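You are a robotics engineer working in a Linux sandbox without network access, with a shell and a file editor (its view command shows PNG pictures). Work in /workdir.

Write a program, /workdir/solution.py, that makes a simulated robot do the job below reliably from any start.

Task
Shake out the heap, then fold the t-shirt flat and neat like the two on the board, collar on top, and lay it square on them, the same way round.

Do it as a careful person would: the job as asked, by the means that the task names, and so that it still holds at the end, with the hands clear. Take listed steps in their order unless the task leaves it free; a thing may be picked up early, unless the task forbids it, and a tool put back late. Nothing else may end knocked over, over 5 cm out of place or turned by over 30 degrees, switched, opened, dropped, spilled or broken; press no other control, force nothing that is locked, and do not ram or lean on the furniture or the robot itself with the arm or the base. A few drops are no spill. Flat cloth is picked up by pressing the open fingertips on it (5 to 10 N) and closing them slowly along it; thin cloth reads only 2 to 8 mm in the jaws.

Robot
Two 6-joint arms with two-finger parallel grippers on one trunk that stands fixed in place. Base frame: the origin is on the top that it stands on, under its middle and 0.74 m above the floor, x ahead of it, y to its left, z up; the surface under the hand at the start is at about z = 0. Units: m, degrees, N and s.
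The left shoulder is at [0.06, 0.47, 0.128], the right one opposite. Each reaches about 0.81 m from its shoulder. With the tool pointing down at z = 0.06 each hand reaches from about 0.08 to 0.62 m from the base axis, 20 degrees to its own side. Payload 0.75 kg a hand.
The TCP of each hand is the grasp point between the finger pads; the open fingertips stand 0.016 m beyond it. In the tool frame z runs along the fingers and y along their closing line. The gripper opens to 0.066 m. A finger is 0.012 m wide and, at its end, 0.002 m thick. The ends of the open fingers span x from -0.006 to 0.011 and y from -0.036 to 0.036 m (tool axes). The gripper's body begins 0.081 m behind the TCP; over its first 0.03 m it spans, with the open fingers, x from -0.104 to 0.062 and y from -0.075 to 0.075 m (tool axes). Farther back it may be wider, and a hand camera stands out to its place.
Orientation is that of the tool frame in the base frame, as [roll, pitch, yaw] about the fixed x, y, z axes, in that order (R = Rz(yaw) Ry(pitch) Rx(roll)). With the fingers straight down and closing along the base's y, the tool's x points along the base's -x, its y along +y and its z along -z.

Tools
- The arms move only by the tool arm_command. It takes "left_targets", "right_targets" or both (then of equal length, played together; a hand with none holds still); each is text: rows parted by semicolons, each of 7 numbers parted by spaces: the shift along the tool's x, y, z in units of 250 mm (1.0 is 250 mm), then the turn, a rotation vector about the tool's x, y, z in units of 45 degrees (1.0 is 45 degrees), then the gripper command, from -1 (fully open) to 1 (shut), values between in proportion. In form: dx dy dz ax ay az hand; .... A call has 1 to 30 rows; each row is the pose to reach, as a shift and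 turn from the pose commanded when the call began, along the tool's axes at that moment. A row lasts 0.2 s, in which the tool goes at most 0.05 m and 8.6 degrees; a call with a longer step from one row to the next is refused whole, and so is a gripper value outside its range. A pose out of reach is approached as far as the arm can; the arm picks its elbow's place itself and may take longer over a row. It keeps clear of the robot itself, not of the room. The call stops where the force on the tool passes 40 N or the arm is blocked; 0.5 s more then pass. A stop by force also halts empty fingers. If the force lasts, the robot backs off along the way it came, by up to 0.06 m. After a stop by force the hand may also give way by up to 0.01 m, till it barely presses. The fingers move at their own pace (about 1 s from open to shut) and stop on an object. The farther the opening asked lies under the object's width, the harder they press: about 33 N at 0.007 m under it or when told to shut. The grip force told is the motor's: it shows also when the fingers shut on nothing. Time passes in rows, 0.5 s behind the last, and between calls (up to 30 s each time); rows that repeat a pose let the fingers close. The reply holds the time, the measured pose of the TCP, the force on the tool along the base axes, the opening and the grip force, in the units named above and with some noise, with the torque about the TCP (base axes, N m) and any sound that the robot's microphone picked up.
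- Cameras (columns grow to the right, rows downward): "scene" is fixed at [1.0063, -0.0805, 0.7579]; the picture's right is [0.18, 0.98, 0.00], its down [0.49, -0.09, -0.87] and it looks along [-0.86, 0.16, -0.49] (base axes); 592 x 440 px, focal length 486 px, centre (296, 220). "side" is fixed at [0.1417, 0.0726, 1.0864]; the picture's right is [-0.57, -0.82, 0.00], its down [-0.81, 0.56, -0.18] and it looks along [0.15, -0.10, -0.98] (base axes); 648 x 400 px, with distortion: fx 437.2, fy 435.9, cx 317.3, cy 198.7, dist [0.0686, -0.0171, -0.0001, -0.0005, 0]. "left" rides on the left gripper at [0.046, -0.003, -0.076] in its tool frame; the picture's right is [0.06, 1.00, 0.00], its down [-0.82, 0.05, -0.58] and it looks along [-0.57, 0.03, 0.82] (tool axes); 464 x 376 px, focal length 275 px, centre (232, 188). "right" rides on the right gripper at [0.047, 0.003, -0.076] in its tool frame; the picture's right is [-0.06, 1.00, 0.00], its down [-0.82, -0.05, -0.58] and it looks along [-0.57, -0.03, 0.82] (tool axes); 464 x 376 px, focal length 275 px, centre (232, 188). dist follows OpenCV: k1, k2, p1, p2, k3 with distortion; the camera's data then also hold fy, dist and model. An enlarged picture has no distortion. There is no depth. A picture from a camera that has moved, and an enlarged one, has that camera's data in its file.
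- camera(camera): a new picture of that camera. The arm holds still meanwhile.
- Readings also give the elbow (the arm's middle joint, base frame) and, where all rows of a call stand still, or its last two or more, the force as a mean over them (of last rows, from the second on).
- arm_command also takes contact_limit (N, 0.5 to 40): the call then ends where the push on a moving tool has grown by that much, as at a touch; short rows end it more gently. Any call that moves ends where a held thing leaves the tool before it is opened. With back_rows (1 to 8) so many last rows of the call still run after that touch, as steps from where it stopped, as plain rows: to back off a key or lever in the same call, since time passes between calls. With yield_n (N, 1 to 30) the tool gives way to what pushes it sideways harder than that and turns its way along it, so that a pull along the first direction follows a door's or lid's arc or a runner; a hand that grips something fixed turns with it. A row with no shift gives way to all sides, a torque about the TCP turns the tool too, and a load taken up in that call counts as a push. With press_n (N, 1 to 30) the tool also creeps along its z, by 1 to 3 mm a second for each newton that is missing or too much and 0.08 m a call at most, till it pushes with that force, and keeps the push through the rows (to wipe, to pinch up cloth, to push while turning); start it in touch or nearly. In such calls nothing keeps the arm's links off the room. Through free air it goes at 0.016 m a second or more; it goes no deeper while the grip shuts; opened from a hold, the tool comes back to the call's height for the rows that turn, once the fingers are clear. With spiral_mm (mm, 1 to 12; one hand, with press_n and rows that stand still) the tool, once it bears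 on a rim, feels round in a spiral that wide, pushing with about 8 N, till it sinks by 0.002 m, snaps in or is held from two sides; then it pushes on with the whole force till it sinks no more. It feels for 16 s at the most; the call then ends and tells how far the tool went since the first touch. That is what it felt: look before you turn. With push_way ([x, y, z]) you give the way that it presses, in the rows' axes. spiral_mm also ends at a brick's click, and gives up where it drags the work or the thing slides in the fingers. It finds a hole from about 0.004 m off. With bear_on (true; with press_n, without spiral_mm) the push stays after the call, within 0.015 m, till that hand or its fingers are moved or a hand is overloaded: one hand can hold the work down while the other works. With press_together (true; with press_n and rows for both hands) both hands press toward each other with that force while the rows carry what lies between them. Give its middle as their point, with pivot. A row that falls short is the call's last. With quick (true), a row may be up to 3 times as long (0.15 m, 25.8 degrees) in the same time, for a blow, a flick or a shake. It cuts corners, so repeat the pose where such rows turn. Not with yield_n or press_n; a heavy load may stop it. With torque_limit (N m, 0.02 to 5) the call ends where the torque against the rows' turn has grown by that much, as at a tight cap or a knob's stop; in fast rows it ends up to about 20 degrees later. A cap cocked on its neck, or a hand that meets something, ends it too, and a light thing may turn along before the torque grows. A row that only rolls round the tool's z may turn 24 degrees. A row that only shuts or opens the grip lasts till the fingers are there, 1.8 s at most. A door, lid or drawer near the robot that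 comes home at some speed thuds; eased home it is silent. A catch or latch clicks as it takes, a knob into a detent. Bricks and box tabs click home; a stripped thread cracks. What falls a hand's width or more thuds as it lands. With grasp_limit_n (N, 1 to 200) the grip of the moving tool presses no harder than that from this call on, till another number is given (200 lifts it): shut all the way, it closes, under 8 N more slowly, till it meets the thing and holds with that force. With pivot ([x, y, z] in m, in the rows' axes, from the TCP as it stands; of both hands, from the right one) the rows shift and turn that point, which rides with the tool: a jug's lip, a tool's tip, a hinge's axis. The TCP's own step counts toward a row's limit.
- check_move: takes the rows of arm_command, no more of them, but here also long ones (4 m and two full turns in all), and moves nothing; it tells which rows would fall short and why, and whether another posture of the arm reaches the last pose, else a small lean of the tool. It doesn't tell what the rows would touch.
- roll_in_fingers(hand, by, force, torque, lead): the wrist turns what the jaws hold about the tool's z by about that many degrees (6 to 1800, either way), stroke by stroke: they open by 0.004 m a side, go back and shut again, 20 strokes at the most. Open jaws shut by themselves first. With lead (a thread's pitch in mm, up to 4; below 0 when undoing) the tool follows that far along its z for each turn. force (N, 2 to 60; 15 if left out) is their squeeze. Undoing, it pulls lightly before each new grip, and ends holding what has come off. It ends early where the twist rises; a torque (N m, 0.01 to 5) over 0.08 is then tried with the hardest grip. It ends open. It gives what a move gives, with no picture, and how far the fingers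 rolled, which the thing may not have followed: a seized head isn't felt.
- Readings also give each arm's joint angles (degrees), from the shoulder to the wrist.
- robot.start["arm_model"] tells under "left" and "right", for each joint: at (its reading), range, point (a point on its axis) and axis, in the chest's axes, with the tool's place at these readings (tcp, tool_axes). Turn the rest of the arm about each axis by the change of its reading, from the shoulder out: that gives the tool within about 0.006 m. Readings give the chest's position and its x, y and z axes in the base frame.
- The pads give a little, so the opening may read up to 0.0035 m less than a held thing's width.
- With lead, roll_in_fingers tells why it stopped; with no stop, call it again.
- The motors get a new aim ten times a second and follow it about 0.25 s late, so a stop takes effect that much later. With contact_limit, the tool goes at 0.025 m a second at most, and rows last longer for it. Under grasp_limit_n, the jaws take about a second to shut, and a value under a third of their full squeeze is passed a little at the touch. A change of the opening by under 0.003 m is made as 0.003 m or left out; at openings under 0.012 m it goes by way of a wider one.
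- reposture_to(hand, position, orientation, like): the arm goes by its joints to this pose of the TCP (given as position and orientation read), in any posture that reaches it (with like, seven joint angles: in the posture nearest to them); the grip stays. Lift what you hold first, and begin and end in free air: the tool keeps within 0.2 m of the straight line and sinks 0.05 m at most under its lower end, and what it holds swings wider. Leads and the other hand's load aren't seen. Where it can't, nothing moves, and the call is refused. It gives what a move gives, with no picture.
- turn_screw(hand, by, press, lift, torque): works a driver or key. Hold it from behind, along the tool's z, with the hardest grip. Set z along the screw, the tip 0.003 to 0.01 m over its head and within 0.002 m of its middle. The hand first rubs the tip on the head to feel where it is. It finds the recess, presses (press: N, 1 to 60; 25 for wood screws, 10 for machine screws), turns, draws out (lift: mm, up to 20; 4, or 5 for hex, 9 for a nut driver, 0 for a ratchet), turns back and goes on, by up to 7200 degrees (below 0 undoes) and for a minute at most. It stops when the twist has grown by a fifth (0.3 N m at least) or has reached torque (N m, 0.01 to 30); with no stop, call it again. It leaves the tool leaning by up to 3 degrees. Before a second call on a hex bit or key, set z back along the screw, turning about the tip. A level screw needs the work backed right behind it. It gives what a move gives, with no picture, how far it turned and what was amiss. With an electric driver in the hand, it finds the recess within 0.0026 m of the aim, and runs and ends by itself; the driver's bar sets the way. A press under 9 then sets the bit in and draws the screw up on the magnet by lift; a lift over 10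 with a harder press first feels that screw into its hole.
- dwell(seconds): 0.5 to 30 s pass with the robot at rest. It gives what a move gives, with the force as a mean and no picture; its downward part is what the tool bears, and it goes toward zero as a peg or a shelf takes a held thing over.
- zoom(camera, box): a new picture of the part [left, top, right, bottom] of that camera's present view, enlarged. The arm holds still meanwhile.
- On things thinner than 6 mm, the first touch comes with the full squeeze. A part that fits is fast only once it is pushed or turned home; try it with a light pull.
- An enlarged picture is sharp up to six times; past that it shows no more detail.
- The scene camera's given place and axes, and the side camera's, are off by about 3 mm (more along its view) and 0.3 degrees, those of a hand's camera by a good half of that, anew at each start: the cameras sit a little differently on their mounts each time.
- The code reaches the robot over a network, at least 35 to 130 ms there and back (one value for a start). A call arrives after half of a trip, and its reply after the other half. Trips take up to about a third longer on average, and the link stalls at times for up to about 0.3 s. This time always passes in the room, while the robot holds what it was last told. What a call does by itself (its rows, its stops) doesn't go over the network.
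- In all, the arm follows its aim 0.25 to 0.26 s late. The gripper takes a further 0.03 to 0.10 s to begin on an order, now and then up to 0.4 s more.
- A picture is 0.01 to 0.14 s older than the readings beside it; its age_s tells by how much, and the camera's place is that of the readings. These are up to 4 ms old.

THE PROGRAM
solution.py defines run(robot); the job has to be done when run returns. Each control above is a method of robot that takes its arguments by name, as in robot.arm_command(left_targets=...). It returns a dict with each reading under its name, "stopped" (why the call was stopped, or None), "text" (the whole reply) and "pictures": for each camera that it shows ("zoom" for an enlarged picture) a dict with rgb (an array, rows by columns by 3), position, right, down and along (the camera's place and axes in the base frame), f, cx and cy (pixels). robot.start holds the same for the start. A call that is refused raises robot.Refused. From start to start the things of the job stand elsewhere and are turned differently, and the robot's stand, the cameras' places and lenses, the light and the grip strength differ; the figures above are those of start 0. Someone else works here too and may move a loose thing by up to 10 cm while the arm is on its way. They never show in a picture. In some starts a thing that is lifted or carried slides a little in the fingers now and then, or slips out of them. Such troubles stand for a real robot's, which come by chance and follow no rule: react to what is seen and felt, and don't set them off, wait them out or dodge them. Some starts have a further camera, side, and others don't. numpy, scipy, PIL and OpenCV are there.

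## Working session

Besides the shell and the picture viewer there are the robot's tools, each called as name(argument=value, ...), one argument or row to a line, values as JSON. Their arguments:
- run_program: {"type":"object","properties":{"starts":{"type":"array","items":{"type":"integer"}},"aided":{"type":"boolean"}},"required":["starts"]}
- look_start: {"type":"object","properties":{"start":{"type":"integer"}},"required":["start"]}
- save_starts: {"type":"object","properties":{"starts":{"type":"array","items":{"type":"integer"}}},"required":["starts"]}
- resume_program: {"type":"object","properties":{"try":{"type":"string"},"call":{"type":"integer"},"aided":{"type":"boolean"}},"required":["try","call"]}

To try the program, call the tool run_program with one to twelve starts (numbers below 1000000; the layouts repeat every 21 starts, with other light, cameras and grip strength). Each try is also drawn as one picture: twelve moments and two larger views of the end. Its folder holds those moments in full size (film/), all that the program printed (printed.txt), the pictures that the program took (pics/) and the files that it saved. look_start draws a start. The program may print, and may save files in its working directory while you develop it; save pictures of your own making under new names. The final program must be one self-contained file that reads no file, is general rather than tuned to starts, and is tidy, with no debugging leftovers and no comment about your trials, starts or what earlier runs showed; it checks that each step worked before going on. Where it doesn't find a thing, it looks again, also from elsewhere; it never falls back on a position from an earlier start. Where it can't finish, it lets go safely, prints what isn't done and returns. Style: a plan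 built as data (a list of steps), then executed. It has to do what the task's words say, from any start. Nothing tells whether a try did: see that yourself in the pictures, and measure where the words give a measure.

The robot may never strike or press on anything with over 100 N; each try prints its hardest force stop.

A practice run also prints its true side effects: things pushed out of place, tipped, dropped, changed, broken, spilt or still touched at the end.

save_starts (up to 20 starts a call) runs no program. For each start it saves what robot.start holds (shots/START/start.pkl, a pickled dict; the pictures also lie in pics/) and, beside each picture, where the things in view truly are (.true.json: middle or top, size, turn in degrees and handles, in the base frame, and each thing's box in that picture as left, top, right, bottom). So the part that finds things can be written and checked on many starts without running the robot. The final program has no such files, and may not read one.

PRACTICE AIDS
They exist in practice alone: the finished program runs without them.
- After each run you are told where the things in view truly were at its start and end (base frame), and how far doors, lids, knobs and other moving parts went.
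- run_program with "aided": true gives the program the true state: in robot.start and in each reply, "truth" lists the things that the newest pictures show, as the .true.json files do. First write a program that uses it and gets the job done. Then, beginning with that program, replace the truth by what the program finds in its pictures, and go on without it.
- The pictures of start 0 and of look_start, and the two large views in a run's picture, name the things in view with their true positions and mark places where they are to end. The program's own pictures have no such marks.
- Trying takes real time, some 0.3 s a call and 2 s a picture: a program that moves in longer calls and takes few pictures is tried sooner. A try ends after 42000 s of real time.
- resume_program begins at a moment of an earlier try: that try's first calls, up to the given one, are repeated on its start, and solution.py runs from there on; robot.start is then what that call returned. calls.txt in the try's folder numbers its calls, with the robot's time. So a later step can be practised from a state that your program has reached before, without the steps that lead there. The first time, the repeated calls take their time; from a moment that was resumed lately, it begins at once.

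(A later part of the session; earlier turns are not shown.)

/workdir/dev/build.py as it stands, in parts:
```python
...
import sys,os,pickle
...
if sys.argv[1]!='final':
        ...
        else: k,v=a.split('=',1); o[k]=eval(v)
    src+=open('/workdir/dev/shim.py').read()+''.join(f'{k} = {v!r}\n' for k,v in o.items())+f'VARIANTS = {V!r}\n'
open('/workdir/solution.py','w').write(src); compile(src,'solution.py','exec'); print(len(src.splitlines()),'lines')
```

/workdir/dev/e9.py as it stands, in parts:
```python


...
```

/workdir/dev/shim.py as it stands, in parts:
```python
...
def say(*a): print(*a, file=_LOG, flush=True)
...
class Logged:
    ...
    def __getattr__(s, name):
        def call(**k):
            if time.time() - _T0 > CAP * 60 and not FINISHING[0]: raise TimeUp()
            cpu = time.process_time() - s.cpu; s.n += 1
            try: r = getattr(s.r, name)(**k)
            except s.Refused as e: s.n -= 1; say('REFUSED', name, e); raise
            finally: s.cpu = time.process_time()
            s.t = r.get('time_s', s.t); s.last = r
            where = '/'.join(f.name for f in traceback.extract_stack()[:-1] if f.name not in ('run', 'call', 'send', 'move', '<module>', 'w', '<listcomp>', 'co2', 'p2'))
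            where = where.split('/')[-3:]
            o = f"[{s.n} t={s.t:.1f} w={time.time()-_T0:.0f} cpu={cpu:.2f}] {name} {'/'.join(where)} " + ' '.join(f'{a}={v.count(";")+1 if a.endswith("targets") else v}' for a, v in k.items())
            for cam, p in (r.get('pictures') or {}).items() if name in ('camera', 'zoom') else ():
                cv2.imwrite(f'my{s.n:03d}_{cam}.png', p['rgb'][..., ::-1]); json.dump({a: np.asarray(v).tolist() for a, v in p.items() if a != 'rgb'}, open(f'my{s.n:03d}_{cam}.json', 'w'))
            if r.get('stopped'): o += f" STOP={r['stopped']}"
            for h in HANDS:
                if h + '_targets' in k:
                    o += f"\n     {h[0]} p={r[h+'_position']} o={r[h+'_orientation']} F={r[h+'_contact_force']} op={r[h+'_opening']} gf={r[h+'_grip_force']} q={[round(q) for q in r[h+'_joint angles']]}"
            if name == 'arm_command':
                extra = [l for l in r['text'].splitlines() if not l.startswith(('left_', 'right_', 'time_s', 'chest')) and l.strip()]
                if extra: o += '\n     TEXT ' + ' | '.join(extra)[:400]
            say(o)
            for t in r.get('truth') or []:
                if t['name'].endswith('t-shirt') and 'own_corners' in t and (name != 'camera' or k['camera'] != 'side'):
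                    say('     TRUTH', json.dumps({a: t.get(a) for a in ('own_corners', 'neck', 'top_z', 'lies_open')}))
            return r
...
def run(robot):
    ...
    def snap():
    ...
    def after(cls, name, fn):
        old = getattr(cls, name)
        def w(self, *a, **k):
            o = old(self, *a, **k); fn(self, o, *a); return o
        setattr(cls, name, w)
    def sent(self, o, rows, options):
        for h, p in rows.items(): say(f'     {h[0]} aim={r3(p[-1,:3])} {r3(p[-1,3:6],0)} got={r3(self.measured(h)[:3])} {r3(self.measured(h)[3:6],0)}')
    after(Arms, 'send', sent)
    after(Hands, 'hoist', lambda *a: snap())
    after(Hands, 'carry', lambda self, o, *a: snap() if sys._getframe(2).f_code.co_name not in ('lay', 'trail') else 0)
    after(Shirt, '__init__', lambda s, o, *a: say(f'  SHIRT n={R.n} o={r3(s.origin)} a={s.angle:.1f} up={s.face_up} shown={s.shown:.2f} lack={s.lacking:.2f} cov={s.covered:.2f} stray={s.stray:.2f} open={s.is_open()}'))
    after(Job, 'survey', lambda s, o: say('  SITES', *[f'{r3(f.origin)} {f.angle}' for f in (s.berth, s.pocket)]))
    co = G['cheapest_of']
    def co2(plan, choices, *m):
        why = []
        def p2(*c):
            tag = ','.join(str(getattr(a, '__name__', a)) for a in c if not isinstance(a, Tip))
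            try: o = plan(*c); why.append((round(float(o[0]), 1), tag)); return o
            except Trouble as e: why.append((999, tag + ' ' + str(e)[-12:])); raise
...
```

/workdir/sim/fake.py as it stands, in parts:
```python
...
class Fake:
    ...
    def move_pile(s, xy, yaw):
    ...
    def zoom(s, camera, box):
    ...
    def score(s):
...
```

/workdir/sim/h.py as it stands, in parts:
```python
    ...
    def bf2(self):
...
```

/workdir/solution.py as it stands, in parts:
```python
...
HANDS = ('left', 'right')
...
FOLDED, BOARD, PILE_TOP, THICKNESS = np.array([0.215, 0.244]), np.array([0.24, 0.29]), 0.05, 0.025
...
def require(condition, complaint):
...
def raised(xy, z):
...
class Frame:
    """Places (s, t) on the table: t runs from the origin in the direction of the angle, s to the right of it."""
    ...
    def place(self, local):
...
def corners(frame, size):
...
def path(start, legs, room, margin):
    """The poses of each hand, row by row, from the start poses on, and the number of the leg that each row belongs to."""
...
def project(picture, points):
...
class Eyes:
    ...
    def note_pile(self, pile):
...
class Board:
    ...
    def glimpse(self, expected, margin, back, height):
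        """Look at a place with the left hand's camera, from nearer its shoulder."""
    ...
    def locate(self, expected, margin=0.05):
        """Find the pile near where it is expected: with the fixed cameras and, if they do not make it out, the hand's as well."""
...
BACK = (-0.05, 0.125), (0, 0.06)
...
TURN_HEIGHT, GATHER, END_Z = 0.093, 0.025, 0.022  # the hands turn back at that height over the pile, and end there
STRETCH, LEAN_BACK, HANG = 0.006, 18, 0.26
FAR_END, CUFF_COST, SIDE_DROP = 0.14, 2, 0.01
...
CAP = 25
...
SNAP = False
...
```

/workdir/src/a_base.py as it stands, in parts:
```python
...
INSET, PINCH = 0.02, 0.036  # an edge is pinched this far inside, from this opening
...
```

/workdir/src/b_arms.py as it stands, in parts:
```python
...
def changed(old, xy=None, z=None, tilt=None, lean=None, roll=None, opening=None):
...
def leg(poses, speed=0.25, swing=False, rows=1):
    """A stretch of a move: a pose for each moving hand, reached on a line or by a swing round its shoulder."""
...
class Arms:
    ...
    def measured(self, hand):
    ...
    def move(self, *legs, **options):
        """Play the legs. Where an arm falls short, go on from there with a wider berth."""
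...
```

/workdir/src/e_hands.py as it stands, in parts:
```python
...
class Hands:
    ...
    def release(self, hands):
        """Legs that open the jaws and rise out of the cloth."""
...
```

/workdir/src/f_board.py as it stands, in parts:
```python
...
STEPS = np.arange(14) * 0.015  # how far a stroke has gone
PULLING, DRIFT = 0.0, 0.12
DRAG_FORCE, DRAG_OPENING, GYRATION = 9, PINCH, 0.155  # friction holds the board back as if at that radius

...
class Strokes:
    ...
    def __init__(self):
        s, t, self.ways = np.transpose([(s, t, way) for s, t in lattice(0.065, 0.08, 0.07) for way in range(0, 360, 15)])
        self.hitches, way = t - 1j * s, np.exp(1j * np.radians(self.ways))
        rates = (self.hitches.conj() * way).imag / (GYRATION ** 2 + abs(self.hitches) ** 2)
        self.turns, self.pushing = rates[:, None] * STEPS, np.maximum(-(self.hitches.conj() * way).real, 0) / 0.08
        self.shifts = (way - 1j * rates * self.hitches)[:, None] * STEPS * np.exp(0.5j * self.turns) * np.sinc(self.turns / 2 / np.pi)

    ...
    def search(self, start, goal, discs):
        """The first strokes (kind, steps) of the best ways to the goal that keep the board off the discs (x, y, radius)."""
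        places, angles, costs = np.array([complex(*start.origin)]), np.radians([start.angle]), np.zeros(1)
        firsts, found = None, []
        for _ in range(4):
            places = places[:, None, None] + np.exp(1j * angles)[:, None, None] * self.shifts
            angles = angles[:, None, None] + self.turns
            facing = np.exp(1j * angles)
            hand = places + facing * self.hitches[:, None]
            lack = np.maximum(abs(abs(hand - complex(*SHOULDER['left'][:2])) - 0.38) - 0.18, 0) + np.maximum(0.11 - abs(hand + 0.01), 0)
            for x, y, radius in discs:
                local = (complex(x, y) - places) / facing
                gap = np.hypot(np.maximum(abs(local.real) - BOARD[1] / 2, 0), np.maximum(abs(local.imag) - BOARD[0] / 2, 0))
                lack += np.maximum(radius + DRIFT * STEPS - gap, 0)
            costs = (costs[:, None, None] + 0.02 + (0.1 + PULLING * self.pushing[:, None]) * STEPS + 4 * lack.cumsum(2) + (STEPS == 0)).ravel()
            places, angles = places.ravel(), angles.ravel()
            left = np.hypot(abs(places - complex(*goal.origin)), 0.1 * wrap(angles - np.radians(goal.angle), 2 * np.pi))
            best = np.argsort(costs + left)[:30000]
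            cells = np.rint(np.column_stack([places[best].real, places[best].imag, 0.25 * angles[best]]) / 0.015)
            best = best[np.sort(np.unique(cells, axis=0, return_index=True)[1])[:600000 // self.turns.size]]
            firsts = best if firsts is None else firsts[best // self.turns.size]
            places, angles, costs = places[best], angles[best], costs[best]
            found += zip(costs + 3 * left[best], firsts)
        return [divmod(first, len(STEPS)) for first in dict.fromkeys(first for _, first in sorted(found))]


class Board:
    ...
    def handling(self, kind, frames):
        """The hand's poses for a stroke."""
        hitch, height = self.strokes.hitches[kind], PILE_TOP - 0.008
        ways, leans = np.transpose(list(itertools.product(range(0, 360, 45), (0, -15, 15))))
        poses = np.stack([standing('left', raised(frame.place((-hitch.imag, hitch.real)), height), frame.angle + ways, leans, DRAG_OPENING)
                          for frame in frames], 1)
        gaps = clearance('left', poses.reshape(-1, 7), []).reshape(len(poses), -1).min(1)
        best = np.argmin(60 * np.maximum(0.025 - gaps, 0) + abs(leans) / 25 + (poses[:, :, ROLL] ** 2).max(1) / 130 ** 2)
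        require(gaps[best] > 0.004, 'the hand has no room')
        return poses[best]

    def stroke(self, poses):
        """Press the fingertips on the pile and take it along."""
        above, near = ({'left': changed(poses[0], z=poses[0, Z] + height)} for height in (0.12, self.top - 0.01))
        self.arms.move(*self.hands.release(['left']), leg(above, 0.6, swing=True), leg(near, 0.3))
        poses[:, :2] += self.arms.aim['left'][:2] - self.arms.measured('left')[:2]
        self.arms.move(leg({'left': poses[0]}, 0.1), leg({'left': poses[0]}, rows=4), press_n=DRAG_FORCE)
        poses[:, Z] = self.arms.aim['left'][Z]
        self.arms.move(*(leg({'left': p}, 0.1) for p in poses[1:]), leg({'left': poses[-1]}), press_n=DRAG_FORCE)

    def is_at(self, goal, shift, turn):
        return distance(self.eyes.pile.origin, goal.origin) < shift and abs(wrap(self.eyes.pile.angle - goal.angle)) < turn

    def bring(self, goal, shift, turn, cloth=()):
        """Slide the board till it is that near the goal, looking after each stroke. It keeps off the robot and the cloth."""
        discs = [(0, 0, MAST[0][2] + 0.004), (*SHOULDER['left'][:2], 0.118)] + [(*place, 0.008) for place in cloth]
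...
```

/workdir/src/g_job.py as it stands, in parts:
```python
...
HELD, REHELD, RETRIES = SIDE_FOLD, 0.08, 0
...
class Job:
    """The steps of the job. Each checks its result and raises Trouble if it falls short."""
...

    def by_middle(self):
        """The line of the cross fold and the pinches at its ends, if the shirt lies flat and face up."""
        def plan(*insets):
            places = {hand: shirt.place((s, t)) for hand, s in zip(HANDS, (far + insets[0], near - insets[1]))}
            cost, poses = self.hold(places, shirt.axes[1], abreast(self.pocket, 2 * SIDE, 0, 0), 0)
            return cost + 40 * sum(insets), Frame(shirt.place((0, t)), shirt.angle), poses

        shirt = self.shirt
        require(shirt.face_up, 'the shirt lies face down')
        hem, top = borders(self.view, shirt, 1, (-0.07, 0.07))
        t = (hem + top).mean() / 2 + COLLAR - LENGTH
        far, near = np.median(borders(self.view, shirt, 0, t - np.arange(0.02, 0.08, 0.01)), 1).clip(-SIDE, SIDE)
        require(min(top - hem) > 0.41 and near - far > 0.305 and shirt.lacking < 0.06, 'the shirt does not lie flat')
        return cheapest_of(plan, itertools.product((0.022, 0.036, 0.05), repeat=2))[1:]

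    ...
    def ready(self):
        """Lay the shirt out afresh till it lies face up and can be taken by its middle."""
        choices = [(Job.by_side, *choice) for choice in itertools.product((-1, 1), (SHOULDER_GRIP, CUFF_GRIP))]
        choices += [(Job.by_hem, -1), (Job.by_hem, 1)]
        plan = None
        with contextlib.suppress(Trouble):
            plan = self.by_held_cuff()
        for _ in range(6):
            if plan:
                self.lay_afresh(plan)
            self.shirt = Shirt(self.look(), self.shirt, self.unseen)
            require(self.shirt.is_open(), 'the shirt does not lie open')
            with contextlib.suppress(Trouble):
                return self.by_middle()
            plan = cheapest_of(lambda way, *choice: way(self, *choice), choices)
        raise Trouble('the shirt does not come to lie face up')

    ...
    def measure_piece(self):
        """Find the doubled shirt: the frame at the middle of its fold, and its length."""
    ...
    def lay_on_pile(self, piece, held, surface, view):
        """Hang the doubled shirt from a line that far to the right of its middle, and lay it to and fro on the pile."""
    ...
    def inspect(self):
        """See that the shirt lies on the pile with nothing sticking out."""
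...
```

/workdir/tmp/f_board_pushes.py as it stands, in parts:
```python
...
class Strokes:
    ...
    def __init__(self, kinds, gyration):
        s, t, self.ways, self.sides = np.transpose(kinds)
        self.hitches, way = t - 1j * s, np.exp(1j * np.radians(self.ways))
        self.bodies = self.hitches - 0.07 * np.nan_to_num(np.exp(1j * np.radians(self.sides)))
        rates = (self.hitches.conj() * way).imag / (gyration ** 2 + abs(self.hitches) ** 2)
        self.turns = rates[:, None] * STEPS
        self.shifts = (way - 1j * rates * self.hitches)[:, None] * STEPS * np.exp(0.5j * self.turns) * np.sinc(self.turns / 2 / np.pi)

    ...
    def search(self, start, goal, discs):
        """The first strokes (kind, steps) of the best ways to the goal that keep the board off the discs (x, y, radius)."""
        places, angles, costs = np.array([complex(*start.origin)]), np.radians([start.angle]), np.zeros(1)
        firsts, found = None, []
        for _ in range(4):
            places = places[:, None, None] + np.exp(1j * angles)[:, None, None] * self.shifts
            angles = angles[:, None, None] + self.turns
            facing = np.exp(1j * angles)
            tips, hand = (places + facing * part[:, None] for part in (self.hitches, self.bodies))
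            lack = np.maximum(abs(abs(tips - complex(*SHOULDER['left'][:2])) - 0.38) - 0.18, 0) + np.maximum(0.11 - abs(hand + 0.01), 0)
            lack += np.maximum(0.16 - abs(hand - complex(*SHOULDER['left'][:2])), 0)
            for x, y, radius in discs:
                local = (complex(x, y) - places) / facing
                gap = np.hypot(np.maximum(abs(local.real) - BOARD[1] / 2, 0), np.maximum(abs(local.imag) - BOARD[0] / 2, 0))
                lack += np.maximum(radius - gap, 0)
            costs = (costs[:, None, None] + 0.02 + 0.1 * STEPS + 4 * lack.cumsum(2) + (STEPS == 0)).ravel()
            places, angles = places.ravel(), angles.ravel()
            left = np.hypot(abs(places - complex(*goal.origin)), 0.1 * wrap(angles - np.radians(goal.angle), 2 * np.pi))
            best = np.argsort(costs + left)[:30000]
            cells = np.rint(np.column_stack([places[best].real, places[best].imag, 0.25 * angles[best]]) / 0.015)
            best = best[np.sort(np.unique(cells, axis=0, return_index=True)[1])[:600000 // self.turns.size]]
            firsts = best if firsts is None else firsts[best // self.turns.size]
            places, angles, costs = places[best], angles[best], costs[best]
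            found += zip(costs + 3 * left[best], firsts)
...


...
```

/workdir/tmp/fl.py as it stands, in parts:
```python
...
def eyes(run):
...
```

```bash
cd /workdir; python - <<'E'
import re
p='src/f_board.py'; s=open(p).read()
s=s.replace("""PULLING, DRIFT = 0.0, 0.12
DRAG_FORCE, DRAG_OPENING, GYRATION = 9, PINCH, 0.155  # friction""","""DRIFT = 0.12  # a stroke may go astray by that share of its length
DRAG_FORCE, GYRATION = 7, 0.155  # friction""")
s=s.replace("self.turns, self.pushing = rates[:, None] * STEPS, np.maximum(-(self.hitches.conj() * way).real, 0) / 0.08","self.turns = rates[:, None] * STEPS")
s=s.replace("(0.1 + PULLING * self.pushing[:, None]) * STEPS","0.1 * STEPS")
s=s.replace("leans, DRAG_OPENING)","leans, PINCH)")
a=s.index("    def stroke(self, poses):"); b=s.index("    def is_at(")
s=s[:a]+'''    def stroke(self, poses):
        """Press the fingertips on the pile till they sink no more, and take it along."""
        above, near = ({'left': changed(poses[0], z=self.top + height)} for height in (0.11, 0.03))
        self.arms.move(*self.hands.release(['left']), leg(above, 0.6, swing=True), leg(near, 0.3))
        poses[:, :2] += self.arms.aim['left'][:2] - self.arms.measured('left')[:2]
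        poses[:, Z] = self.top + 0.004
        for _ in range(4):
            self.arms.move(leg({'left': poses[0]}, 0.1), leg({'left': poses[0]}, rows=4), press_n=DRAG_FORCE)
            sunk, poses[:, Z] = poses[0, Z] - self.arms.aim['left'][Z], self.arms.aim['left'][Z]
            if sunk < 0.004:
                break
        self.arms.move(*(leg({'left': p}, 0.1) for p in poses[1:]), leg({'left': poses[-1]}), press_n=DRAG_FORCE)

'''+s[b:]
open(p,'w').write(s)
E
grep -n "DRAG_OPENING\|PULLING" src/*.py; cat sim/whole.py | head -40; cat sim/h.py | head -70
```

```text
import sys,os
os.environ['OPENBLAS_NUM_THREADS']='1'
sys.path[:0]=['/workdir/sim','/workdir/tmp']
from fake import Fake
import numpy as np
os.chdir('/workdir/tmp'); G={}; exec(compile(open('/workdir/solution.py').read(),'solution.py','exec'),G)
G['HEAP_TOP']=.035; G['SETBACKS']=3
r=Fake(int(sys.argv[1]),int(sys.argv[2]),None,ghost=2,bend=.008,comp=.12); G['run'](r); print(r.notes,r.score())
"""stand-in harness: python h.py FIRST LAST flat|heap|strip start:seed ... [K=V ...]"""
import sys,os,time,traceback,pickle
os.environ['OPENBLAS_NUM_THREADS']='1'
sys.path[:0]=['/workdir/sim','/workdir/tmp']
import numpy as np,cv2
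cv2.setNumThreads(1)
from fake import Fake
from util import tile
def build(over={}):
    G={}
    for f in sorted(os.listdir('/workdir/src')):
        if f.endswith('.py'): exec(compile(open('/workdir/src/'+f).read(),f,'exec'),G)
    G.update(over); return G
def play(start,seed,state,first,last,over={},cl={},film=False):
    G=build(over); par=dict(bend=.008,comp=.12,shear=1.); par.update(cl)
    r=Fake(start,seed,None,film=film,**par); job=G['Job'](r); ims=[]; log=[]
    def snap(tag,c=(.13,.1),w=.8):
        a=r.top(c,w,over.get('PX',200)).copy(); cv2.putText(a,f'{start}:{seed} {tag} {r.t:.0f}',(2,11),0,.38,(255,255,0),1); ims.append(a)
    req=G['require']
    def soft(c,m):
        if not c and sys._getframe(1).f_code.co_name in('measure_piece','inspect') and not over.get('STRICT'): log.append('!'+m)
        else: req(c,m)
    G['require']=soft
    co=G['cheapest_of']
    def co2(plan,choices,*m):
        why=[]
        def p2(*c):
            try: o=plan(*c); why.append(round(float(o[0]),1)); return o
            except G['Trouble'] as e: why.append(str(e)[-14:]); raise
        try: return co(p2,choices,*m)
        finally:
            if over.get('WHY'): log.append([(i,w) for i,w in enumerate(why) if not isinstance(w,str)])
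    G['cheapest_of']=co2
    ch=G['Hands'].cheapest
    def ch2(self,options):
        try: return ch(self,options)
        except G['Trouble']:
            if over.get('WHY',0)>1: log.append({h:(p[0,:3].round(2).tolist(),round(float(G['clearance'](h,p,self.arms.room).max()),3),round(float(abs(p[:,5]).min()))) for h,(p,c) in options.items()})
            raise
    G['Hands'].cheapest=ch2
    bf=G['Job'].by_middle
    def bf2(self):
        try: return bf(self)
        except G['Trouble'] as e:
            if over.get('WHY'): log.append(f'mid:{str(e)[-12:]}')
            raise
    G['Job'].by_middle=bf2
    ca=G['Hands'].carry
    def ca2(self,*a,**k):
        ca(self,*a,**k)
        if over.get('CARRY_PIC') and sys._getframe(1).f_code.co_name.startswith('fold'): r.film,f=[],r.film; r.shot(); ims.append(r.film[0][1][10:210,20:220].copy()); r.film=f
    G['Hands'].carry=ca2
    rg=np.random.RandomState(seed+start); B=job.board
    B.find=lambda:job.eyes.note_pile(G['Frame'](r.pile[:2],r.pyaw+90))
    def bring(goal,*a):
        r.move_pile(goal.origin+rg.uniform(-.012,.012,2),goal.angle-90+rg.uniform(-6,6)); B.locate(goal)
        log.append(f"pile err {np.round((job.eyes.pile.origin-r.pile[:2])*1000)} {G['wrap'](job.eyes.pile.angle-r.pyaw-90):.1f}")
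    B.bring=bring
    ho=G['Hands'].hoist
    def ho2(self,places):
        ho(self,places)
        if over.get('HANG_PIC'):
            log.append({h:[r.c.UV[list(a['att'])][:,:2].min(0).round(2).tolist(),r.c.UV[list(a['att'])][:,:2].max(0).round(2).tolist()] for h,a in r.A.items() if a['held']})
            m=(r.A['left']['p']+r.A['right']['p'])/2; d=r.A['left']['p']-r.A['right']['p']; d[2]=0; d/=np.linalg.norm(d); al=np.cross([0,0,1],d); m[2]=.27
            ims.append(r.render(m-al*1.2,np.stack([d*-np.sign(np.cross([0,0,-1],al)@d)*-1,[0,0,-1],al],1),380,100,100,200,200).copy())
    G['Hands'].hoist=ho2
    for nm in('lay','trail'):
        def w(self,*a,_f=getattr(G['Job'],nm),_n=nm): _f(self,*a); snap(_n)
        setattr(G['Job'],nm,w)
    ok=True
```

```bash
cd /workdir; python dev/build.py dev CAP=14 SNAP=False TRUE=True 1:DRAG_FORCE=6 2:DRAG_FORCE=6 7:DRAG_FORCE=6 15:DRAG_FORCE=8 16:DRAG_FORCE=8 && cat dev/e9.py >> solution.py; cd sim; (timeout 1500 python h.py 1 5 heap 0:1 1:1 2:1 3:1 5:1 7:1 ghost=2 HEAP_TOP=0.035 PX=150 WHY=1 > /workdir/tmp/whole1.txt 2>&1 &)
```

```text
1420 lines
```

run_program(
  starts=[1,2,7,10,15,16,18,19],
  aided=true,
)

```text
start 1: the program ran to its end; ended at 135 s after 106 calls; force stops 0; side effects: none; picture: runs/015_start1/film.png
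truly, at the start (base frame, m): junior t-shirt middle [0.027, -0.199, 0.035], its own corners (two of the hem, then the upper outer ends) [[-0.033, -0.253, 0.002], [0.008, -0.186, 0.001], [0.109, -0.256, 0.001], [-0.067, -0.19, 0.003]], the middle of its top edge [0.13, -0.172, 0.002], 17% lying open; shirt tub middle [0.446, -0.274, 0.045], turned 38.0 degrees
truly, at the end (base frame, m): junior t-shirt middle [0.027, -0.199, 0.035], its own corners (two of the hem, then the upper outer ends) [[-0.033, -0.253, 0.002], [0.008, -0.186, 0.001], [0.109, -0.256, 0.001], [-0.067, -0.19, 0.003]], the middle of its top edge [0.13, -0.172, 0.002], 17% lying open; shirt tub middle [0.446, -0.274, 0.045], turned 38.0 degrees
variant {'DRAG_FORCE': 6}
Done.
t=135 calls=106 wall=7 min

start 2: the program ran to its end; ended at 154 s after 129 calls; force stops 0; side effects: none; picture: runs/015_start2/film.png
truly, at the start (base frame, m): junior t-shirt middle [0.027, -0.199, 0.035], its own corners (two of the hem, then the upper outer ends) [[-0.033, -0.253, 0.002], [0.008, -0.186, 0.001], [0.109, -0.256, 0.001], [-0.067, -0.19, 0.003]], the middle of its top edge [0.13, -0.172, 0.002], 17% lying open; shirt tub middle [0.463, -0.283, 0.045], turned 43.0 degrees
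truly, at the end (base frame, m): junior t-shirt middle [0.027, -0.199, 0.035], its own corners (two of the hem, then the upper outer ends) [[-0.033, -0.253, 0.002], [0.008, -0.186, 0.001], [0.109, -0.256, 0.001], [-0.067, -0.19, 0.003]], the middle of its top edge [0.13, -0.172, 0.002], 17% lying open; shirt tub middle [0.463, -0.283, 0.045], turned 43.0 degrees
variant {'DRAG_FORCE': 6}
Done.
t=154 calls=129 wall=7 min

start 7: the program ran to its end; ended at 87 s after 69 calls; force stops 0; side effects: none; picture: runs/015_start7/film.png
truly, at the start (base frame, m): junior t-shirt middle [-0.041, -0.155, 0.035], its own corners (two of the hem, then the upper outer ends) [[0.019, -0.101, 0.002], [-0.022, -0.167, 0.001], [-0.123, -0.097, 0.001], [0.053, -0.164, 0.003]], the middle of its top edge [-0.144, -0.182, 0.002], 17% lying open; shirt tub middle [0.371, -0.277, 0.045], turned 50.0 degrees
truly, at the end (base frame, m): junior t-shirt middle [-0.041, -0.155, 0.035], its own corners (two of the hem, then the upper outer ends) [[0.019, -0.101, 0.002], [-0.022, -0.167, 0.001], [-0.123, -0.097, 0.001], [0.053, -0.164, 0.003]], the middle of its top edge [-0.144, -0.182, 0.002], 17% lying open; shirt tub middle [0.371, -0.277, 0.045], turned 50.0 degrees
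variant {'DRAG_FORCE': 6}
Done.
t=86 calls=69 wall=4 min

start 10: the program ran to its end; ended at 94 s after 71 calls; force stops 0; side effects: none; picture: runs/015_start10/film.png
truly, at the start (base frame, m): junior t-shirt middle [-0.041, -0.155, 0.035], its own corners (two of the hem, then the upper outer ends) [[0.019, -0.101, 0.002], [-0.022, -0.167, 0.001], [-0.123, -0.097, 0.001], [0.053, -0.164, 0.003]], the middle of its top edge [-0.144, -0.182, 0.002], 17% lying open; shirt tub middle [0.382, -0.238, 0.045], turned 52.0 degrees
truly, at the end (base frame, m): junior t-shirt middle [-0.041, -0.155, 0.035], its own corners (two of the hem, then the upper outer ends) [[0.019, -0.101, 0.002], [-0.022, -0.167, 0.001], [-0.123, -0.097, 0.001], [0.053, -0.164, 0.003]], the middle of its top edge [-0.144, -0.182, 0.002], 17% lying open; shirt tub middle [0.382, -0.238, 0.045], turned 52.0 degrees
variant {}
Done.
t=94 calls=71 wall=5 min

start 15: the program ran to its end; ended at 126 s after 96 calls; force stops 0; side effects: none; picture: runs/015_start15/film.png
truly, at the start (base frame, m): junior t-shirt middle [0.027, -0.199, 0.035], its own corners (two of the hem, then the upper outer ends) [[-0.033, -0.253, 0.002], [0.008, -0.186, 0.001], [0.109, -0.256, 0.001], [-0.067, -0.19, 0.003]], the middle of its top edge [0.13, -0.172, 0.002], 17% lying open; shirt tub middle [0.475, -0.32, 0.045], turned 38.0 degrees
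truly, at the end (base frame, m): junior t-shirt middle [0.027, -0.199, 0.035], its own corners (two of the hem, then the upper outer ends) [[-0.033, -0.253, 0.002], [0.008, -0.186, 0.001], [0.109, -0.256, 0.001], [-0.067, -0.19, 0.003]], the middle of its top edge [0.13, -0.172, 0.002], 17% lying open; shirt tub middle [0.475, -0.32, 0.045], turned 38.0 degrees
variant {'DRAG_FORCE': 8}
Done.
t=126 calls=96 wall=6 min

start 16: the program ran to its end; ended at 167 s after 119 calls; force stops 0; side effects: none; picture: runs/015_start16/film.png
truly, at the start (base frame, m): junior t-shirt middle [-0.041, -0.155, 0.035], its own corners (two of the hem, then the upper outer ends) [[0.019, -0.101, 0.002], [-0.022, -0.167, 0.001], [-0.123, -0.097, 0.001], [0.053, -0.164, 0.003]], the middle of its top edge [-0.144, -0.182, 0.002], 17% lying open; shirt tub middle [0.395, -0.258, 0.045], turned 40.0 degrees
truly, at the end (base frame, m): junior t-shirt middle [-0.041, -0.155, 0.035], its own corners (two of the hem, then the upper outer ends) [[0.019, -0.101, 0.002], [-0.022, -0.167, 0.001], [-0.123, -0.097, 0.001], [0.053, -0.164, 0.003]], the middle of its top edge [-0.144, -0.182, 0.002], 17% lying open; shirt tub middle [0.395, -0.258, 0.045], turned 40.0 degrees
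variant {'DRAG_FORCE': 8}
Done.
t=167 calls=119 wall=8 min

start 18: the program ran to its end; ended at 84 s after 61 calls; force stops 0; side effects: none; picture: runs/015_start18/film.png
truly, at the start (base frame, m): junior t-shirt middle [-0.041, -0.155, 0.035], its own corners (two of the hem, then the upper outer ends) [[0.019, -0.101, 0.002], [-0.022, -0.167, 0.001], [-0.123, -0.097, 0.001], [0.053, -0.164, 0.003]], the middle of its top edge [-0.144, -0.182, 0.002], 17% lying open; shirt tub middle [0.341, -0.228, 0.045], turned 42.0 degrees
truly, at the end (base frame, m): junior t-shirt middle [-0.041, -0.155, 0.035], its own corners (two of the hem, then the upper outer ends) [[0.019, -0.101, 0.002], [-0.022, -0.167, 0.001], [-0.123, -0.097, 0.001], [0.053, -0.164, 0.003]], the middle of its top edge [-0.144, -0.182, 0.002], 17% lying open; shirt tub middle [0.341, -0.228, 0.045], turned 42.0 degrees
variant {}
Done.
t=84 calls=61 wall=4 min

start 19: the program ran to its end; ended at 124 s after 96 calls; force stops 0; side effects: none; picture: runs/015_start19/film.png
truly, at the start (base frame, m): junior t-shirt middle [-0.041, -0.155, 0.035], its own corners (two of the hem, then the upper outer ends) [[0.019, -0.101, 0.002], [-0.022, -0.167, 0.001], [-0.123, -0.097, 0.001], [0.053, -0.164, 0.003]], the middle of its top edge [-0.144, -0.182, 0.002], 17% lying open; shirt tub middle [0.34, -0.235, 0.045], turned 37.0 degrees
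truly, at the end (base frame, m): junior t-shirt middle [-0.041, -0.155, 0.035], its own corners (two of the hem, then the upper outer ends) [[0.019, -0.101, 0.002], [-0.022, -0.167, 0.001], [-0.123, -0.097, 0.001], [0.053, -0.164, 0.003]], the middle of its top edge [-0.144, -0.182, 0.002], 17% lying open; shirt tub middle [0.34, -0.235, 0.045], turned 37.0 degrees
variant {}
Done.
t=123 calls=96 wall=6 min
```

```bash
cd /workdir; cat tmp/whole1.txt | cut -c1-700; python tmp/bl2.py 015 1 16 | cut -c1-150
```

```text
0:1 t=173 awake=132 calls=110 wall=29 [[(0, -0.2), (1, -0.7)], [(1, -0.9), (2, -0.6), (3, -0.7)], [(1, -1.2), (2, -0.9)], [(0, -0.8), (4, -0.6), (6, -0.5), (9, -0.5), (15, -0.3)], [(1, -0.5), (2, -0.2), (5, -0.1), (8, -1.0), (12, -0.6)], 'mid:es face down', [(0, 18.6), (2, 0.9), (4, 34.2)], 'mid:not lie flat', [(0, 3.6), (2, 15.8), (4, 36.8)], 'mid:not lie flat', [(0, 3.2), (2, 15.4), (4, 37.5)], 'mid:not lie flat', [(0, 3.2), (2, 15.4), (4, 37.6)], [(0, 2.6), (1, 3.2), (2, 3.7), (3, 3.2), (4, 3.7), (5, 4.5), (6, 3.7), (7, 4.5), (8, 5.1)], 'len 0.243', 'pile err [-9.  9.] -0.5', [(0, 15.9), (1, 12.6), (3, 16.5)], "{'ok': False, 'edges': [-6, -2, -18, -9], 'size': [0.219, 0.253], 'neck': [-0.
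1:1 t=146 awake=124 calls=86 wall=26 [[(0, 0.1), (1, -0.8)], [(1, -0.9), (2, -0.8), (4, -0.8), (5, -0.5)], [(1, -1.3), (2, -0.5), (3, -0.9), (5, -0.3)], [(1, -0.9), (8, -0.6), (11, -0.1)], [(3, -0.5), (5, -1.0), (8, -0.8)], [(2, -0.7), (4, -0.5), (5, -0.6), (6, -0.5), (9, -0.7), (11, -0.4), (12, -0.3)], [(3, -0.4), (4, -0.4), (6, -0.2), (8, -0.7), (10, -0.8), (11, -0.8), (13, -0.4)], [(0, 2.9), (1, 3.2), (2, 3.6), (3, 3.4), (4, 3.8), (5, 4.5), (6, 4.3), (7, 4.7), (8, 5.1)], 'len 0.234', 'pile err [-6. -1.] -0.8', [(0, 16.7), (1, 12.0)], "{'ok': False, 'edges': [-6, 30, -9, -3], 'size': [0.25, 0.249], 'neck': [-0.034, 0.099], 'up': True, 'fill': np.float64(0.83), 'top': 0.071}"] []
2:1 t=100 awake=80 calls=67 wall=18 [[(0, -0.1), (1, -0.7)], [(0, -1.1), (1, -1.0), (4, -0.6)], [(1, -1.4), (2, -1.0), (3, -0.4), (4, -0.9)], [(3, -0.5), (4, -0.5), (7, -0.6), (9, -0.7), (11, -0.3), (12, -0.2), (15, -0.3)], [(0, 2.9), (1, 3.2), (2, 3.7), (3, 3.5), (4, 3.7), (5, 4.4), (6, 4.0), (7, 4.5), (8, 5.0)], 'len 0.234', 'pile err [ 1. -1.] -0.2', [(0, 16.0), (1, 12.2), (3, 16.6)], "{'ok': False, 'edges': [-2, 9, -2, 10], 'size': [0.226, 0.255], 'neck': [-0.014, 0.112], 'up': False, 'fill': np.float64(0.87), 'top': 0.078}"] []
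3:1 t=119 awake=92 calls=76 wall=25 [[(0, -0.1), (1, -0.7)], [(0, -1.1), (3, -0.6), (4, -0.7)], [(1, -1.3), (3, -1.3), (5, -0.4), (6, -0.8), (7, -0.8)], [(2, -0.9), (3, -0.5), (5, -0.4), (10, -0.6), (11, -0.1), (13, -0.2), (14, -0.1)], 'mid:es face down', [(0, 17.1), (2, 2.0), (4, 35.0)], [(0, 2.5), (1, 3.1), (2, 3.6), (3, 3.0), (4, 3.6), (5, 4.5), (6, 3.6), (7, 4.5), (8, 5.1)], '!the shirt is not doubled flat', 'len 0.239', 'pile err [-2. -5.] -0.7', '!the shirt is not doubled flat', [(0, 17.7), (1, 12.6), (3, 17.2)], "{'ok': False, 'edges': [13, 11, -3, -2], 'size': [0.214, 0.245], 'neck': [-0.021, 0.103], 'up': False, 'fill': np.float64(0.88), 'top': 0.079}"] []
5:1 t=177 awake=129 calls=111 wall=37 [[(0, -0.1), (1, -0.7)], [(0, -0.9), (2, -0.9), (5, -0.4)], [(1, -1.4), (2, -1.2)], [(1, -0.8), (3, -0.5), (4, -0.5), (8, -0.6), (10, -0.1), (11, -0.3), (12, -0.1)], 'mid:es face down', [(2, 0.4)], 'mid:not lie flat', [(0, 4.8), (2, 15.6), (4, 41.7)], 'mid:not lie flat', [(0, 5.1), (2, 15.4), (3, 18.0), (4, 41.2)], 'mid:not lie flat', [(2, 15.4), (3, 18.0)], 'mid:es face down', [(0, 20.3), (2, 0.5), (4, 38.6)], [(0, 3.6), (1, 3.8), (2, 4.5), (3, 4.2), (4, 4.4), (5, 5.1), (6, 4.8), (7, 5.0), (8, 5.7)], '!the shirt is not doubled flat', 'len 0.235', 'pile err [-2.  7.] -0.4', '!the shirt is not doubled flat', [(0, 22.6), (1, 15.6), (3, 19.8)], "{'ok': Fals
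7:1 t=87 awake=83 calls=50 wall=22 [[(0, -0.1), (1, -0.7)], [(1, -0.9), (2, -0.8), (3, -0.6), (4, -0.9)], [(0, -1.0), (3, -0.6)], [(7, -0.3)], [(2, -0.3), (8, -0.6)], [(9, -0.2)], [(1, -0.5), (5, -0.1), (7, -0.8), (9, -0.5)], 'TROUBLE the shirt does not open @spread:117'] []
-- 1 {'DRAG_FORCE': 6}
    => [-0.23, 0.149] 50.1 err (array([-15,   4]), -3) slip (array([0, 1]), 1)
   (-0.07,0.08) 330x12  z47 F6  z47 F9  z45 F8 => [-0.096, 0.177] 26.2 err (array([-7,  7]), -3) slip (array([0, 2]), 0)
   (0.07,-0.08) 150x3  z48 F8  z47 F8  z48 F8 => [-0.132, 0.165] 22.9 err (array([-8,  8]), -2) slip (array([-2,  0]), 0)
   (-0.07,-0.08) 15x9  z47 F5  z47 F7  z45 F7 => [-0.003, 0.191] 11.5 err (array([-5,  5]), 0) slip (array([ 1, -1]), -1)
   (-0.07,-0.08) 45x3  z47 F7  z46 F8  z46 F5 => [0.018, 0.203] 6.5 err (array([-4,  5]), -1) slip (array([ 1, -2]), 0)
   (-0.07,0.00) 330x3  z46 F6  z45 F7  z44 F8 => [0.054, 0.182] 2.8 err (array([-4,  5]), -1) slip (array([ 2, -3]), 0)
   (0.07,0.08) 195x3  z48 F6  z45 F8  z45 F8 => [0.005, 0.189] -1.4 err (array([-4,  6]), 0) slip (array([-1, -1]), -1)
   (-0.07,-0.08) 195x8  z47 F7  z46 F6  z46 F10 => [-0.08, 0.169] 11.2 err (array([-6,  7]), -2) slip (array([-1, -1]), 0)
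   (-0.07,0.08) 135x10  z46 F7  z45 F7  z45 F9 => [-0.185, 0.212] 26.6 err (array([-8,  8]), -2) slip (array([-1, -1]), 0)
   (-0.07,-0.08) 225x6  z48 F8  z46 F6  z47 F9 => [-0.187, 0.149] 38.8 err (array([-10,   9]), -2) slip (array([-1, -2]), 0)
   (-0.07,0.08) 135x4  z47 F7  z47 F8  z46 F9 => [-0.235, 0.165] 48.3 err (array([-13,   5]), -3) slip (array([-1, -1]), 1)
-- 16 {'DRAG_FORCE': 8}
    => [-0.267, 0.222] 71.5 err (array([3, 0]), -1) slip (array([-1,  0]), 0)
   (0.07,0.08) 240x13  z41 F9  z41 F10  z41 F10 => [-0.214, 0.109] 42.5 err (array([5, 4]), -2) slip (array([-2, -1]), 0)
   (-0.07,0.08) 345x8  z44 F8  z43 F7  z42 F10 => [-0.141, 0.175] 27.7 err (array([4, 2]), 0) slip (array([0, 2]), 0)
   (-0.07,0.08) 330x6  z43 F9  z42 F10  z41 F11 => [-0.083, 0.172] 17.8 err (array([3, 3]), 0) slip (array([0, 2]), -1)
   (-0.07,-0.08) 30x8  z43 F9  z42 F12  z42 F10 => [-0.013, 0.219] 3.6 err (array([1, 1]), 0) slip (array([0, 3]), 0)
   (-0.00,0.08) 300x4  z42 F10  z41 F12  z41 F10 => [0.004, 0.173] -2.0 err (array([0, 3]), 1) slip (array([0, 1]), -1)
   (-0.07,0.00) 165x8  z44 F7  z42 F11  z40 F11 => [-0.092, 0.2] 7.4 err (array([4, 2]), -1) slip (array([-2,  2]), 0)
   (-0.07,0.00) 195x12  z44 F9  z41 F10  z42 F10 => [-0.202, 0.092] 24.8 err (array([8, 0]), 0) slip (array([-3, -1]), 0)
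   (0.07,0.08) 45x12  z46 F7  z45 F11  z41 F19 => [-0.19, 0.227] 40.0 err (array([3, 3]), -1) slip (array([-2, -1]), 0)
   (-0.07,0.08) 105x8  z42 F9  z42 F10  z41 F10 => [-0.262, 0.245] 55.6 err (array([4, 2]), -1) slip (array([-2, -3]), 1)
   (-0.07,-0.08) 225x4  z44 F9  z42 F10  z42 F10 => [-0.239, 0.195] 64.0 err (array([3, 2]), -2) slip (array([ 2, -4]), 2)
   (-0.00,0.08) 75x3  z42 F10  z42 F10  z42 F11 => [-0.266, 0.224] 69.7 err (array([4, 0]), -1) slip (array([ 1, -2]), 2)
```

```bash
cd /workdir; python - <<'E'
p='src/g_job.py'; s=open(p).read()
s=s.replace("def by_middle(self):","def by_middle(self, slack=0):")
s=s.replace("require(min(top - hem) > 0.41 and near - far > 0.305 and shirt.lacking < 0.06, 'the shirt does not lie flat')","require(min(top - hem) > 0.41 - slack and near - far > 0.305 - slack and shirt.lacking < 0.06 + slack, 'the shirt does not lie flat')")
s=s.replace("""        for _ in range(6):
            if plan:""","""        for attempt in range(6):
            if plan:""")
s=s.replace("return self.by_middle()","return self.by_middle(0.008 * max(attempt - 1, 0))")
open(p,'w').write(s)
p='sim/h.py'; s=open(p).read()
s=s.replace("def bf2(self):\n        try: return bf(self)","def bf2(self,*a):\n        try: return bf(self,*a)")
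open(p,'w').write(s)
p='dev/shim.py'; s=open(p).read()
s=s.replace("""    after(Hands, 'carry', lambda self, o, *a: snap() if sys._getframe(2).f_code.co_name not in ('lay', 'trail') else 0)
""","""    def closeup(cam, points):
        P = robot.start['pictures'].get(cam)
        if P is None or not SNAP: return
        u, v = project(P, np.asarray(points, float)); h, w = P['rgb'].shape[:2]
        box = [int(max(u.min(), 0)), int(max(v.min(), 0)), int(min(u.max(), w - 1)), int(min(v.max(), h - 1))]
        if box[2] - box[0] > 20 and box[3] - box[1] > 20:
            with contextlib.suppress(R.Refused): R.zoom(camera=cam, box=box)
    def carried(self, o, *a):
        if sys._getframe(2).f_code.co_name in ('lay', 'trail'): return
        P = [self.arms.aim[h][:3] for h in HANDS]
        closeup('scene', [p * (1, 1, k) + (x, y, 0.05 * k) for p in P for k in (0, 1) for x in (-.16, .16) for y in (-.12, .12)])
    after(Hands, 'carry', carried)
    def portrait(s, *a):
        p = s.eyes.pile
        for cam in ('side', 'scene'): closeup(cam, [raised(c, z) for c in corners(p, BOARD + 0.08) for z in (0, 0.09)])
        if SNAP:
            with contextlib.suppress(Trouble): s.board.glimpse(p, 0.1, 0.1, 0.27)
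            for t in R.last.get('truth') or []: say('  NOW', t)
    after(Job, 'inspect', portrait); after(Job, 'put_back', portrait)
    after(Job, 'measure_piece', lambda s, o: closeup('side', [raised(s.piece.place((a, b)), 0) for a in (-.3, .3) for b in (-.04, .29)]))
""")
s=s.replace("cv2.imwrite(f'my{s.n:03d}_{cam}.png', p['rgb'][..., ::-1])","cam = cam if name == 'camera' else 'z' + k['camera']\n                cv2.imwrite(f'my{s.n:03d}_{cam}.png', p['rgb'][..., ::-1])")
s=s.replace("(name != 'camera' or k['camera'] != 'side')","(name not in ('camera', 'zoom') or k['camera'] != 'side')")
open(p,'w').write(s)
E
cat > dev/r2.py <<'E'


def fold_sides(self):
    self.measure_piece()
    self.lay_on_pile(self.piece, HELD, 0, self.view)
    for held in AGAIN:
        self.inspect()
        if time.time() - _T0 > (CAP - 30) * 60: return
        pile = self.eyes.pile
        say('== relay', held)
        self.lay_on_pile(Frame(pile.place((0, -self.length / 2)), pile.angle), held, PILE_TOP + 0.006, None)
    self.inspect()
Job.fold_sides = fold_sides
AGAIN = ()
E
grep -n "def zoom\|def camera" sim/fake.py; python dev/build.py dev CAP=10 "SOFT=('measure_piece',)" && cat dev/r2.py >> solution.py; sed -n 1,400p sim/fake.py | grep -n "def " | head -40
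```

```text
212:    def camera(s, camera):
215:    def zoom(s, camera, box):
1440 lines
6:def rz(a): a = np.radians(a); return np.array([[np.cos(a), -np.sin(a), 0], [np.sin(a), np.cos(a), 0], [0, 0, 1]])
7:def ik(h, p, R):
22:def segd(P, a, b):
24:def balls(h, p, R, k, op):
28:def selfhit(h, P, r):
38:def rod(a, b, r):
41:def grid(c, R, h, n):
49:    def __init__(s, start, seed=0, state=None, side=True, slip=0.0, film=False, double=False, ghost=0, **kw):
82:    def move_pile(s, xy, yaw):
86:    def warn(s, m):
88:    def floor(s, P):
94:    def tips(s, a, p=None): return [(a['p'] + a['off'] if p is None else p) + a['R'] @ [.002, sg * (a['op'] / 2 + .001), .016] for sg in (-1, 1)]
95:    def span(s):
101:    def tick(s):
138:    def idle(s, T):
140:    def enter(s):
142:    def clear(s, poses):
151:    def room(s):
159:    def parse(s, kw):
168:    def check_move(s, **kw):
174:    def arm_command(s, quick=False, press_n=None, push_way=None, contact_limit=None, grasp_limit_n=None, **kw):
211:    def dwell(s, seconds): s.enter(); s.idle(seconds); return s.reply(None)
212:    def camera(s, camera):
215:    def zoom(s, camera, box):
217:    def reply(s, stop, cams=()):
223:    def shot(s):
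226:    def picture(s, k, box=None):
237:    def render(s, p, M, f, cx, cy, W, H, arms=True):
239:        def add(P, t, col):
263:    def top(s, c=(.1, .08), w=.9, n=300, arms=False):
265:    def score(s):
```

```bash
cd /workdir; cat > sim/whole.py <<'E'
import sys,os
os.environ['OPENBLAS_NUM_THREADS']='1'
sys.path[:0]=['/workdir/sim','/workdir/tmp']
from fake import Fake
import numpy as np
os.makedirs('/workdir/tmp/w',exist_ok=True); os.chdir('/workdir/tmp/w'); G={}; exec(compile(open('/workdir/solution.py').read(),'solution.py','exec'),G)
G['HEAP_TOP']=.035; G['SETBACKS']=3
for a in sys.argv[3:]: k,v=a.split('=',1); G[k]=eval(v)
r=Fake(int(sys.argv[1]),int(sys.argv[2]),None,ghost=2,bend=.008,comp=.12)
def bring(B,goal,*a): r.move_pile(goal.origin,goal.angle-90); B.locate(goal)
G['Board'].bring=bring; G['Board'].find=lambda B:B.eyes.note_pile(G['Frame'](r.pile[:2],r.pyaw+90))
G['run'](r); print(r.notes,r.score())
E
python dev/build.py dev CAP=100 "SOFT=('measure_piece',)" && cat dev/r2.py >> solution.py; python sim/whole.py 2 1 "AGAIN=(.08,)"; ls tmp/w | grep z | head -30 | tr '\n' ' '; grep -c . tmp/w/log.txt; grep "JUT\|TROUBLE\|==" tmp/w/log.txt
```

```text
1440 lines
variant {}
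t=88 n=57 Could not spread the shirt: the shirt does not open.
Done.
t=243 calls=181 wall=1 min
[(26.0, 'JOINT JUMP right [ 60.  15.  83.  17.  55. -31.] [ 60.  48.  33.  17.  67. -29.]'), (204.1, 'JOINT JUMP right [89. 43. 32.  0. 99. 79.] [85. 11. 80.  0. 84. 65.]')] {'ok': False, 'edges': [161, 230, 204, 276], 'size': [0.284, 0.316], 'neck': [0.244, 0.337], 'up': False, 'fill': np.float64(0.4), 'top': 0.068}
my114_zscene.json my114_zscene.png my117_zscene.json my117_zscene.png my121_zside.json my121_zside.png my126_zside.json my126_zside.png my133_zscene.json my133_zscene.png my136_zscene.json my136_zscene.png my139_zscene.json my139_zscene.png my144_zside.json my144_zside.png my145_zscene.json my145_zscene.png my151_zscene.json my151_zscene.png my154_zscene.json my154_zscene.png my157_zscene.json my157_zscene.png my162_zside.json my162_zside.png my163_zscene.json my163_zscene.png my175_zside.json my175_zside.png 513
== look the table over t=0 n=0
== shake out the heap t=1 n=3
== spread the shirt t=25 n=22
  TROUBLE the shirt does not open spread:1142
== shake out the heap t=88 n=58
== spread the shirt t=116 n=78
== fold the shirt across t=154 n=99
== fetch the board t=185 n=121
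== fold the sides under on the pile t=185 n=123
  JUT [-0.021, -0.002, 0.003, 0.006]
== relay 0.08
  JUT [-0.021, 0.0, 0.009, 0.012]
== put the board back t=231 n=165
```

```bash
cd /workdir
cat > tmp/args2 <<'E'
22:AGAIN=(.08,.095) 23:TURN_HEIGHT=.08,AGAIN=(.08,.095) 25:GATHER=.015 26:END_Z=.035,AGAIN=(.095,.08) 27:STRETCH=.014 28:TURN_HEIGHT=.106,AGAIN=(.07,.08) 29:SIDE_DROP=.03 31:AGAIN=(.095,.095) 33:STRETCH=0,AGAIN=(.08,.08) 36:BACK=((-.04,.14),(.02,.08)),AGAIN=(.08,.08) 39:FAR_END=.12
E
python dev/build.py dev CAP=205 "SOFT=('measure_piece',)" $(cat tmp/args2) && cat dev/r2.py >> solution.py; cp solution.py hist/run016.py
```

```text
1440 lines
```

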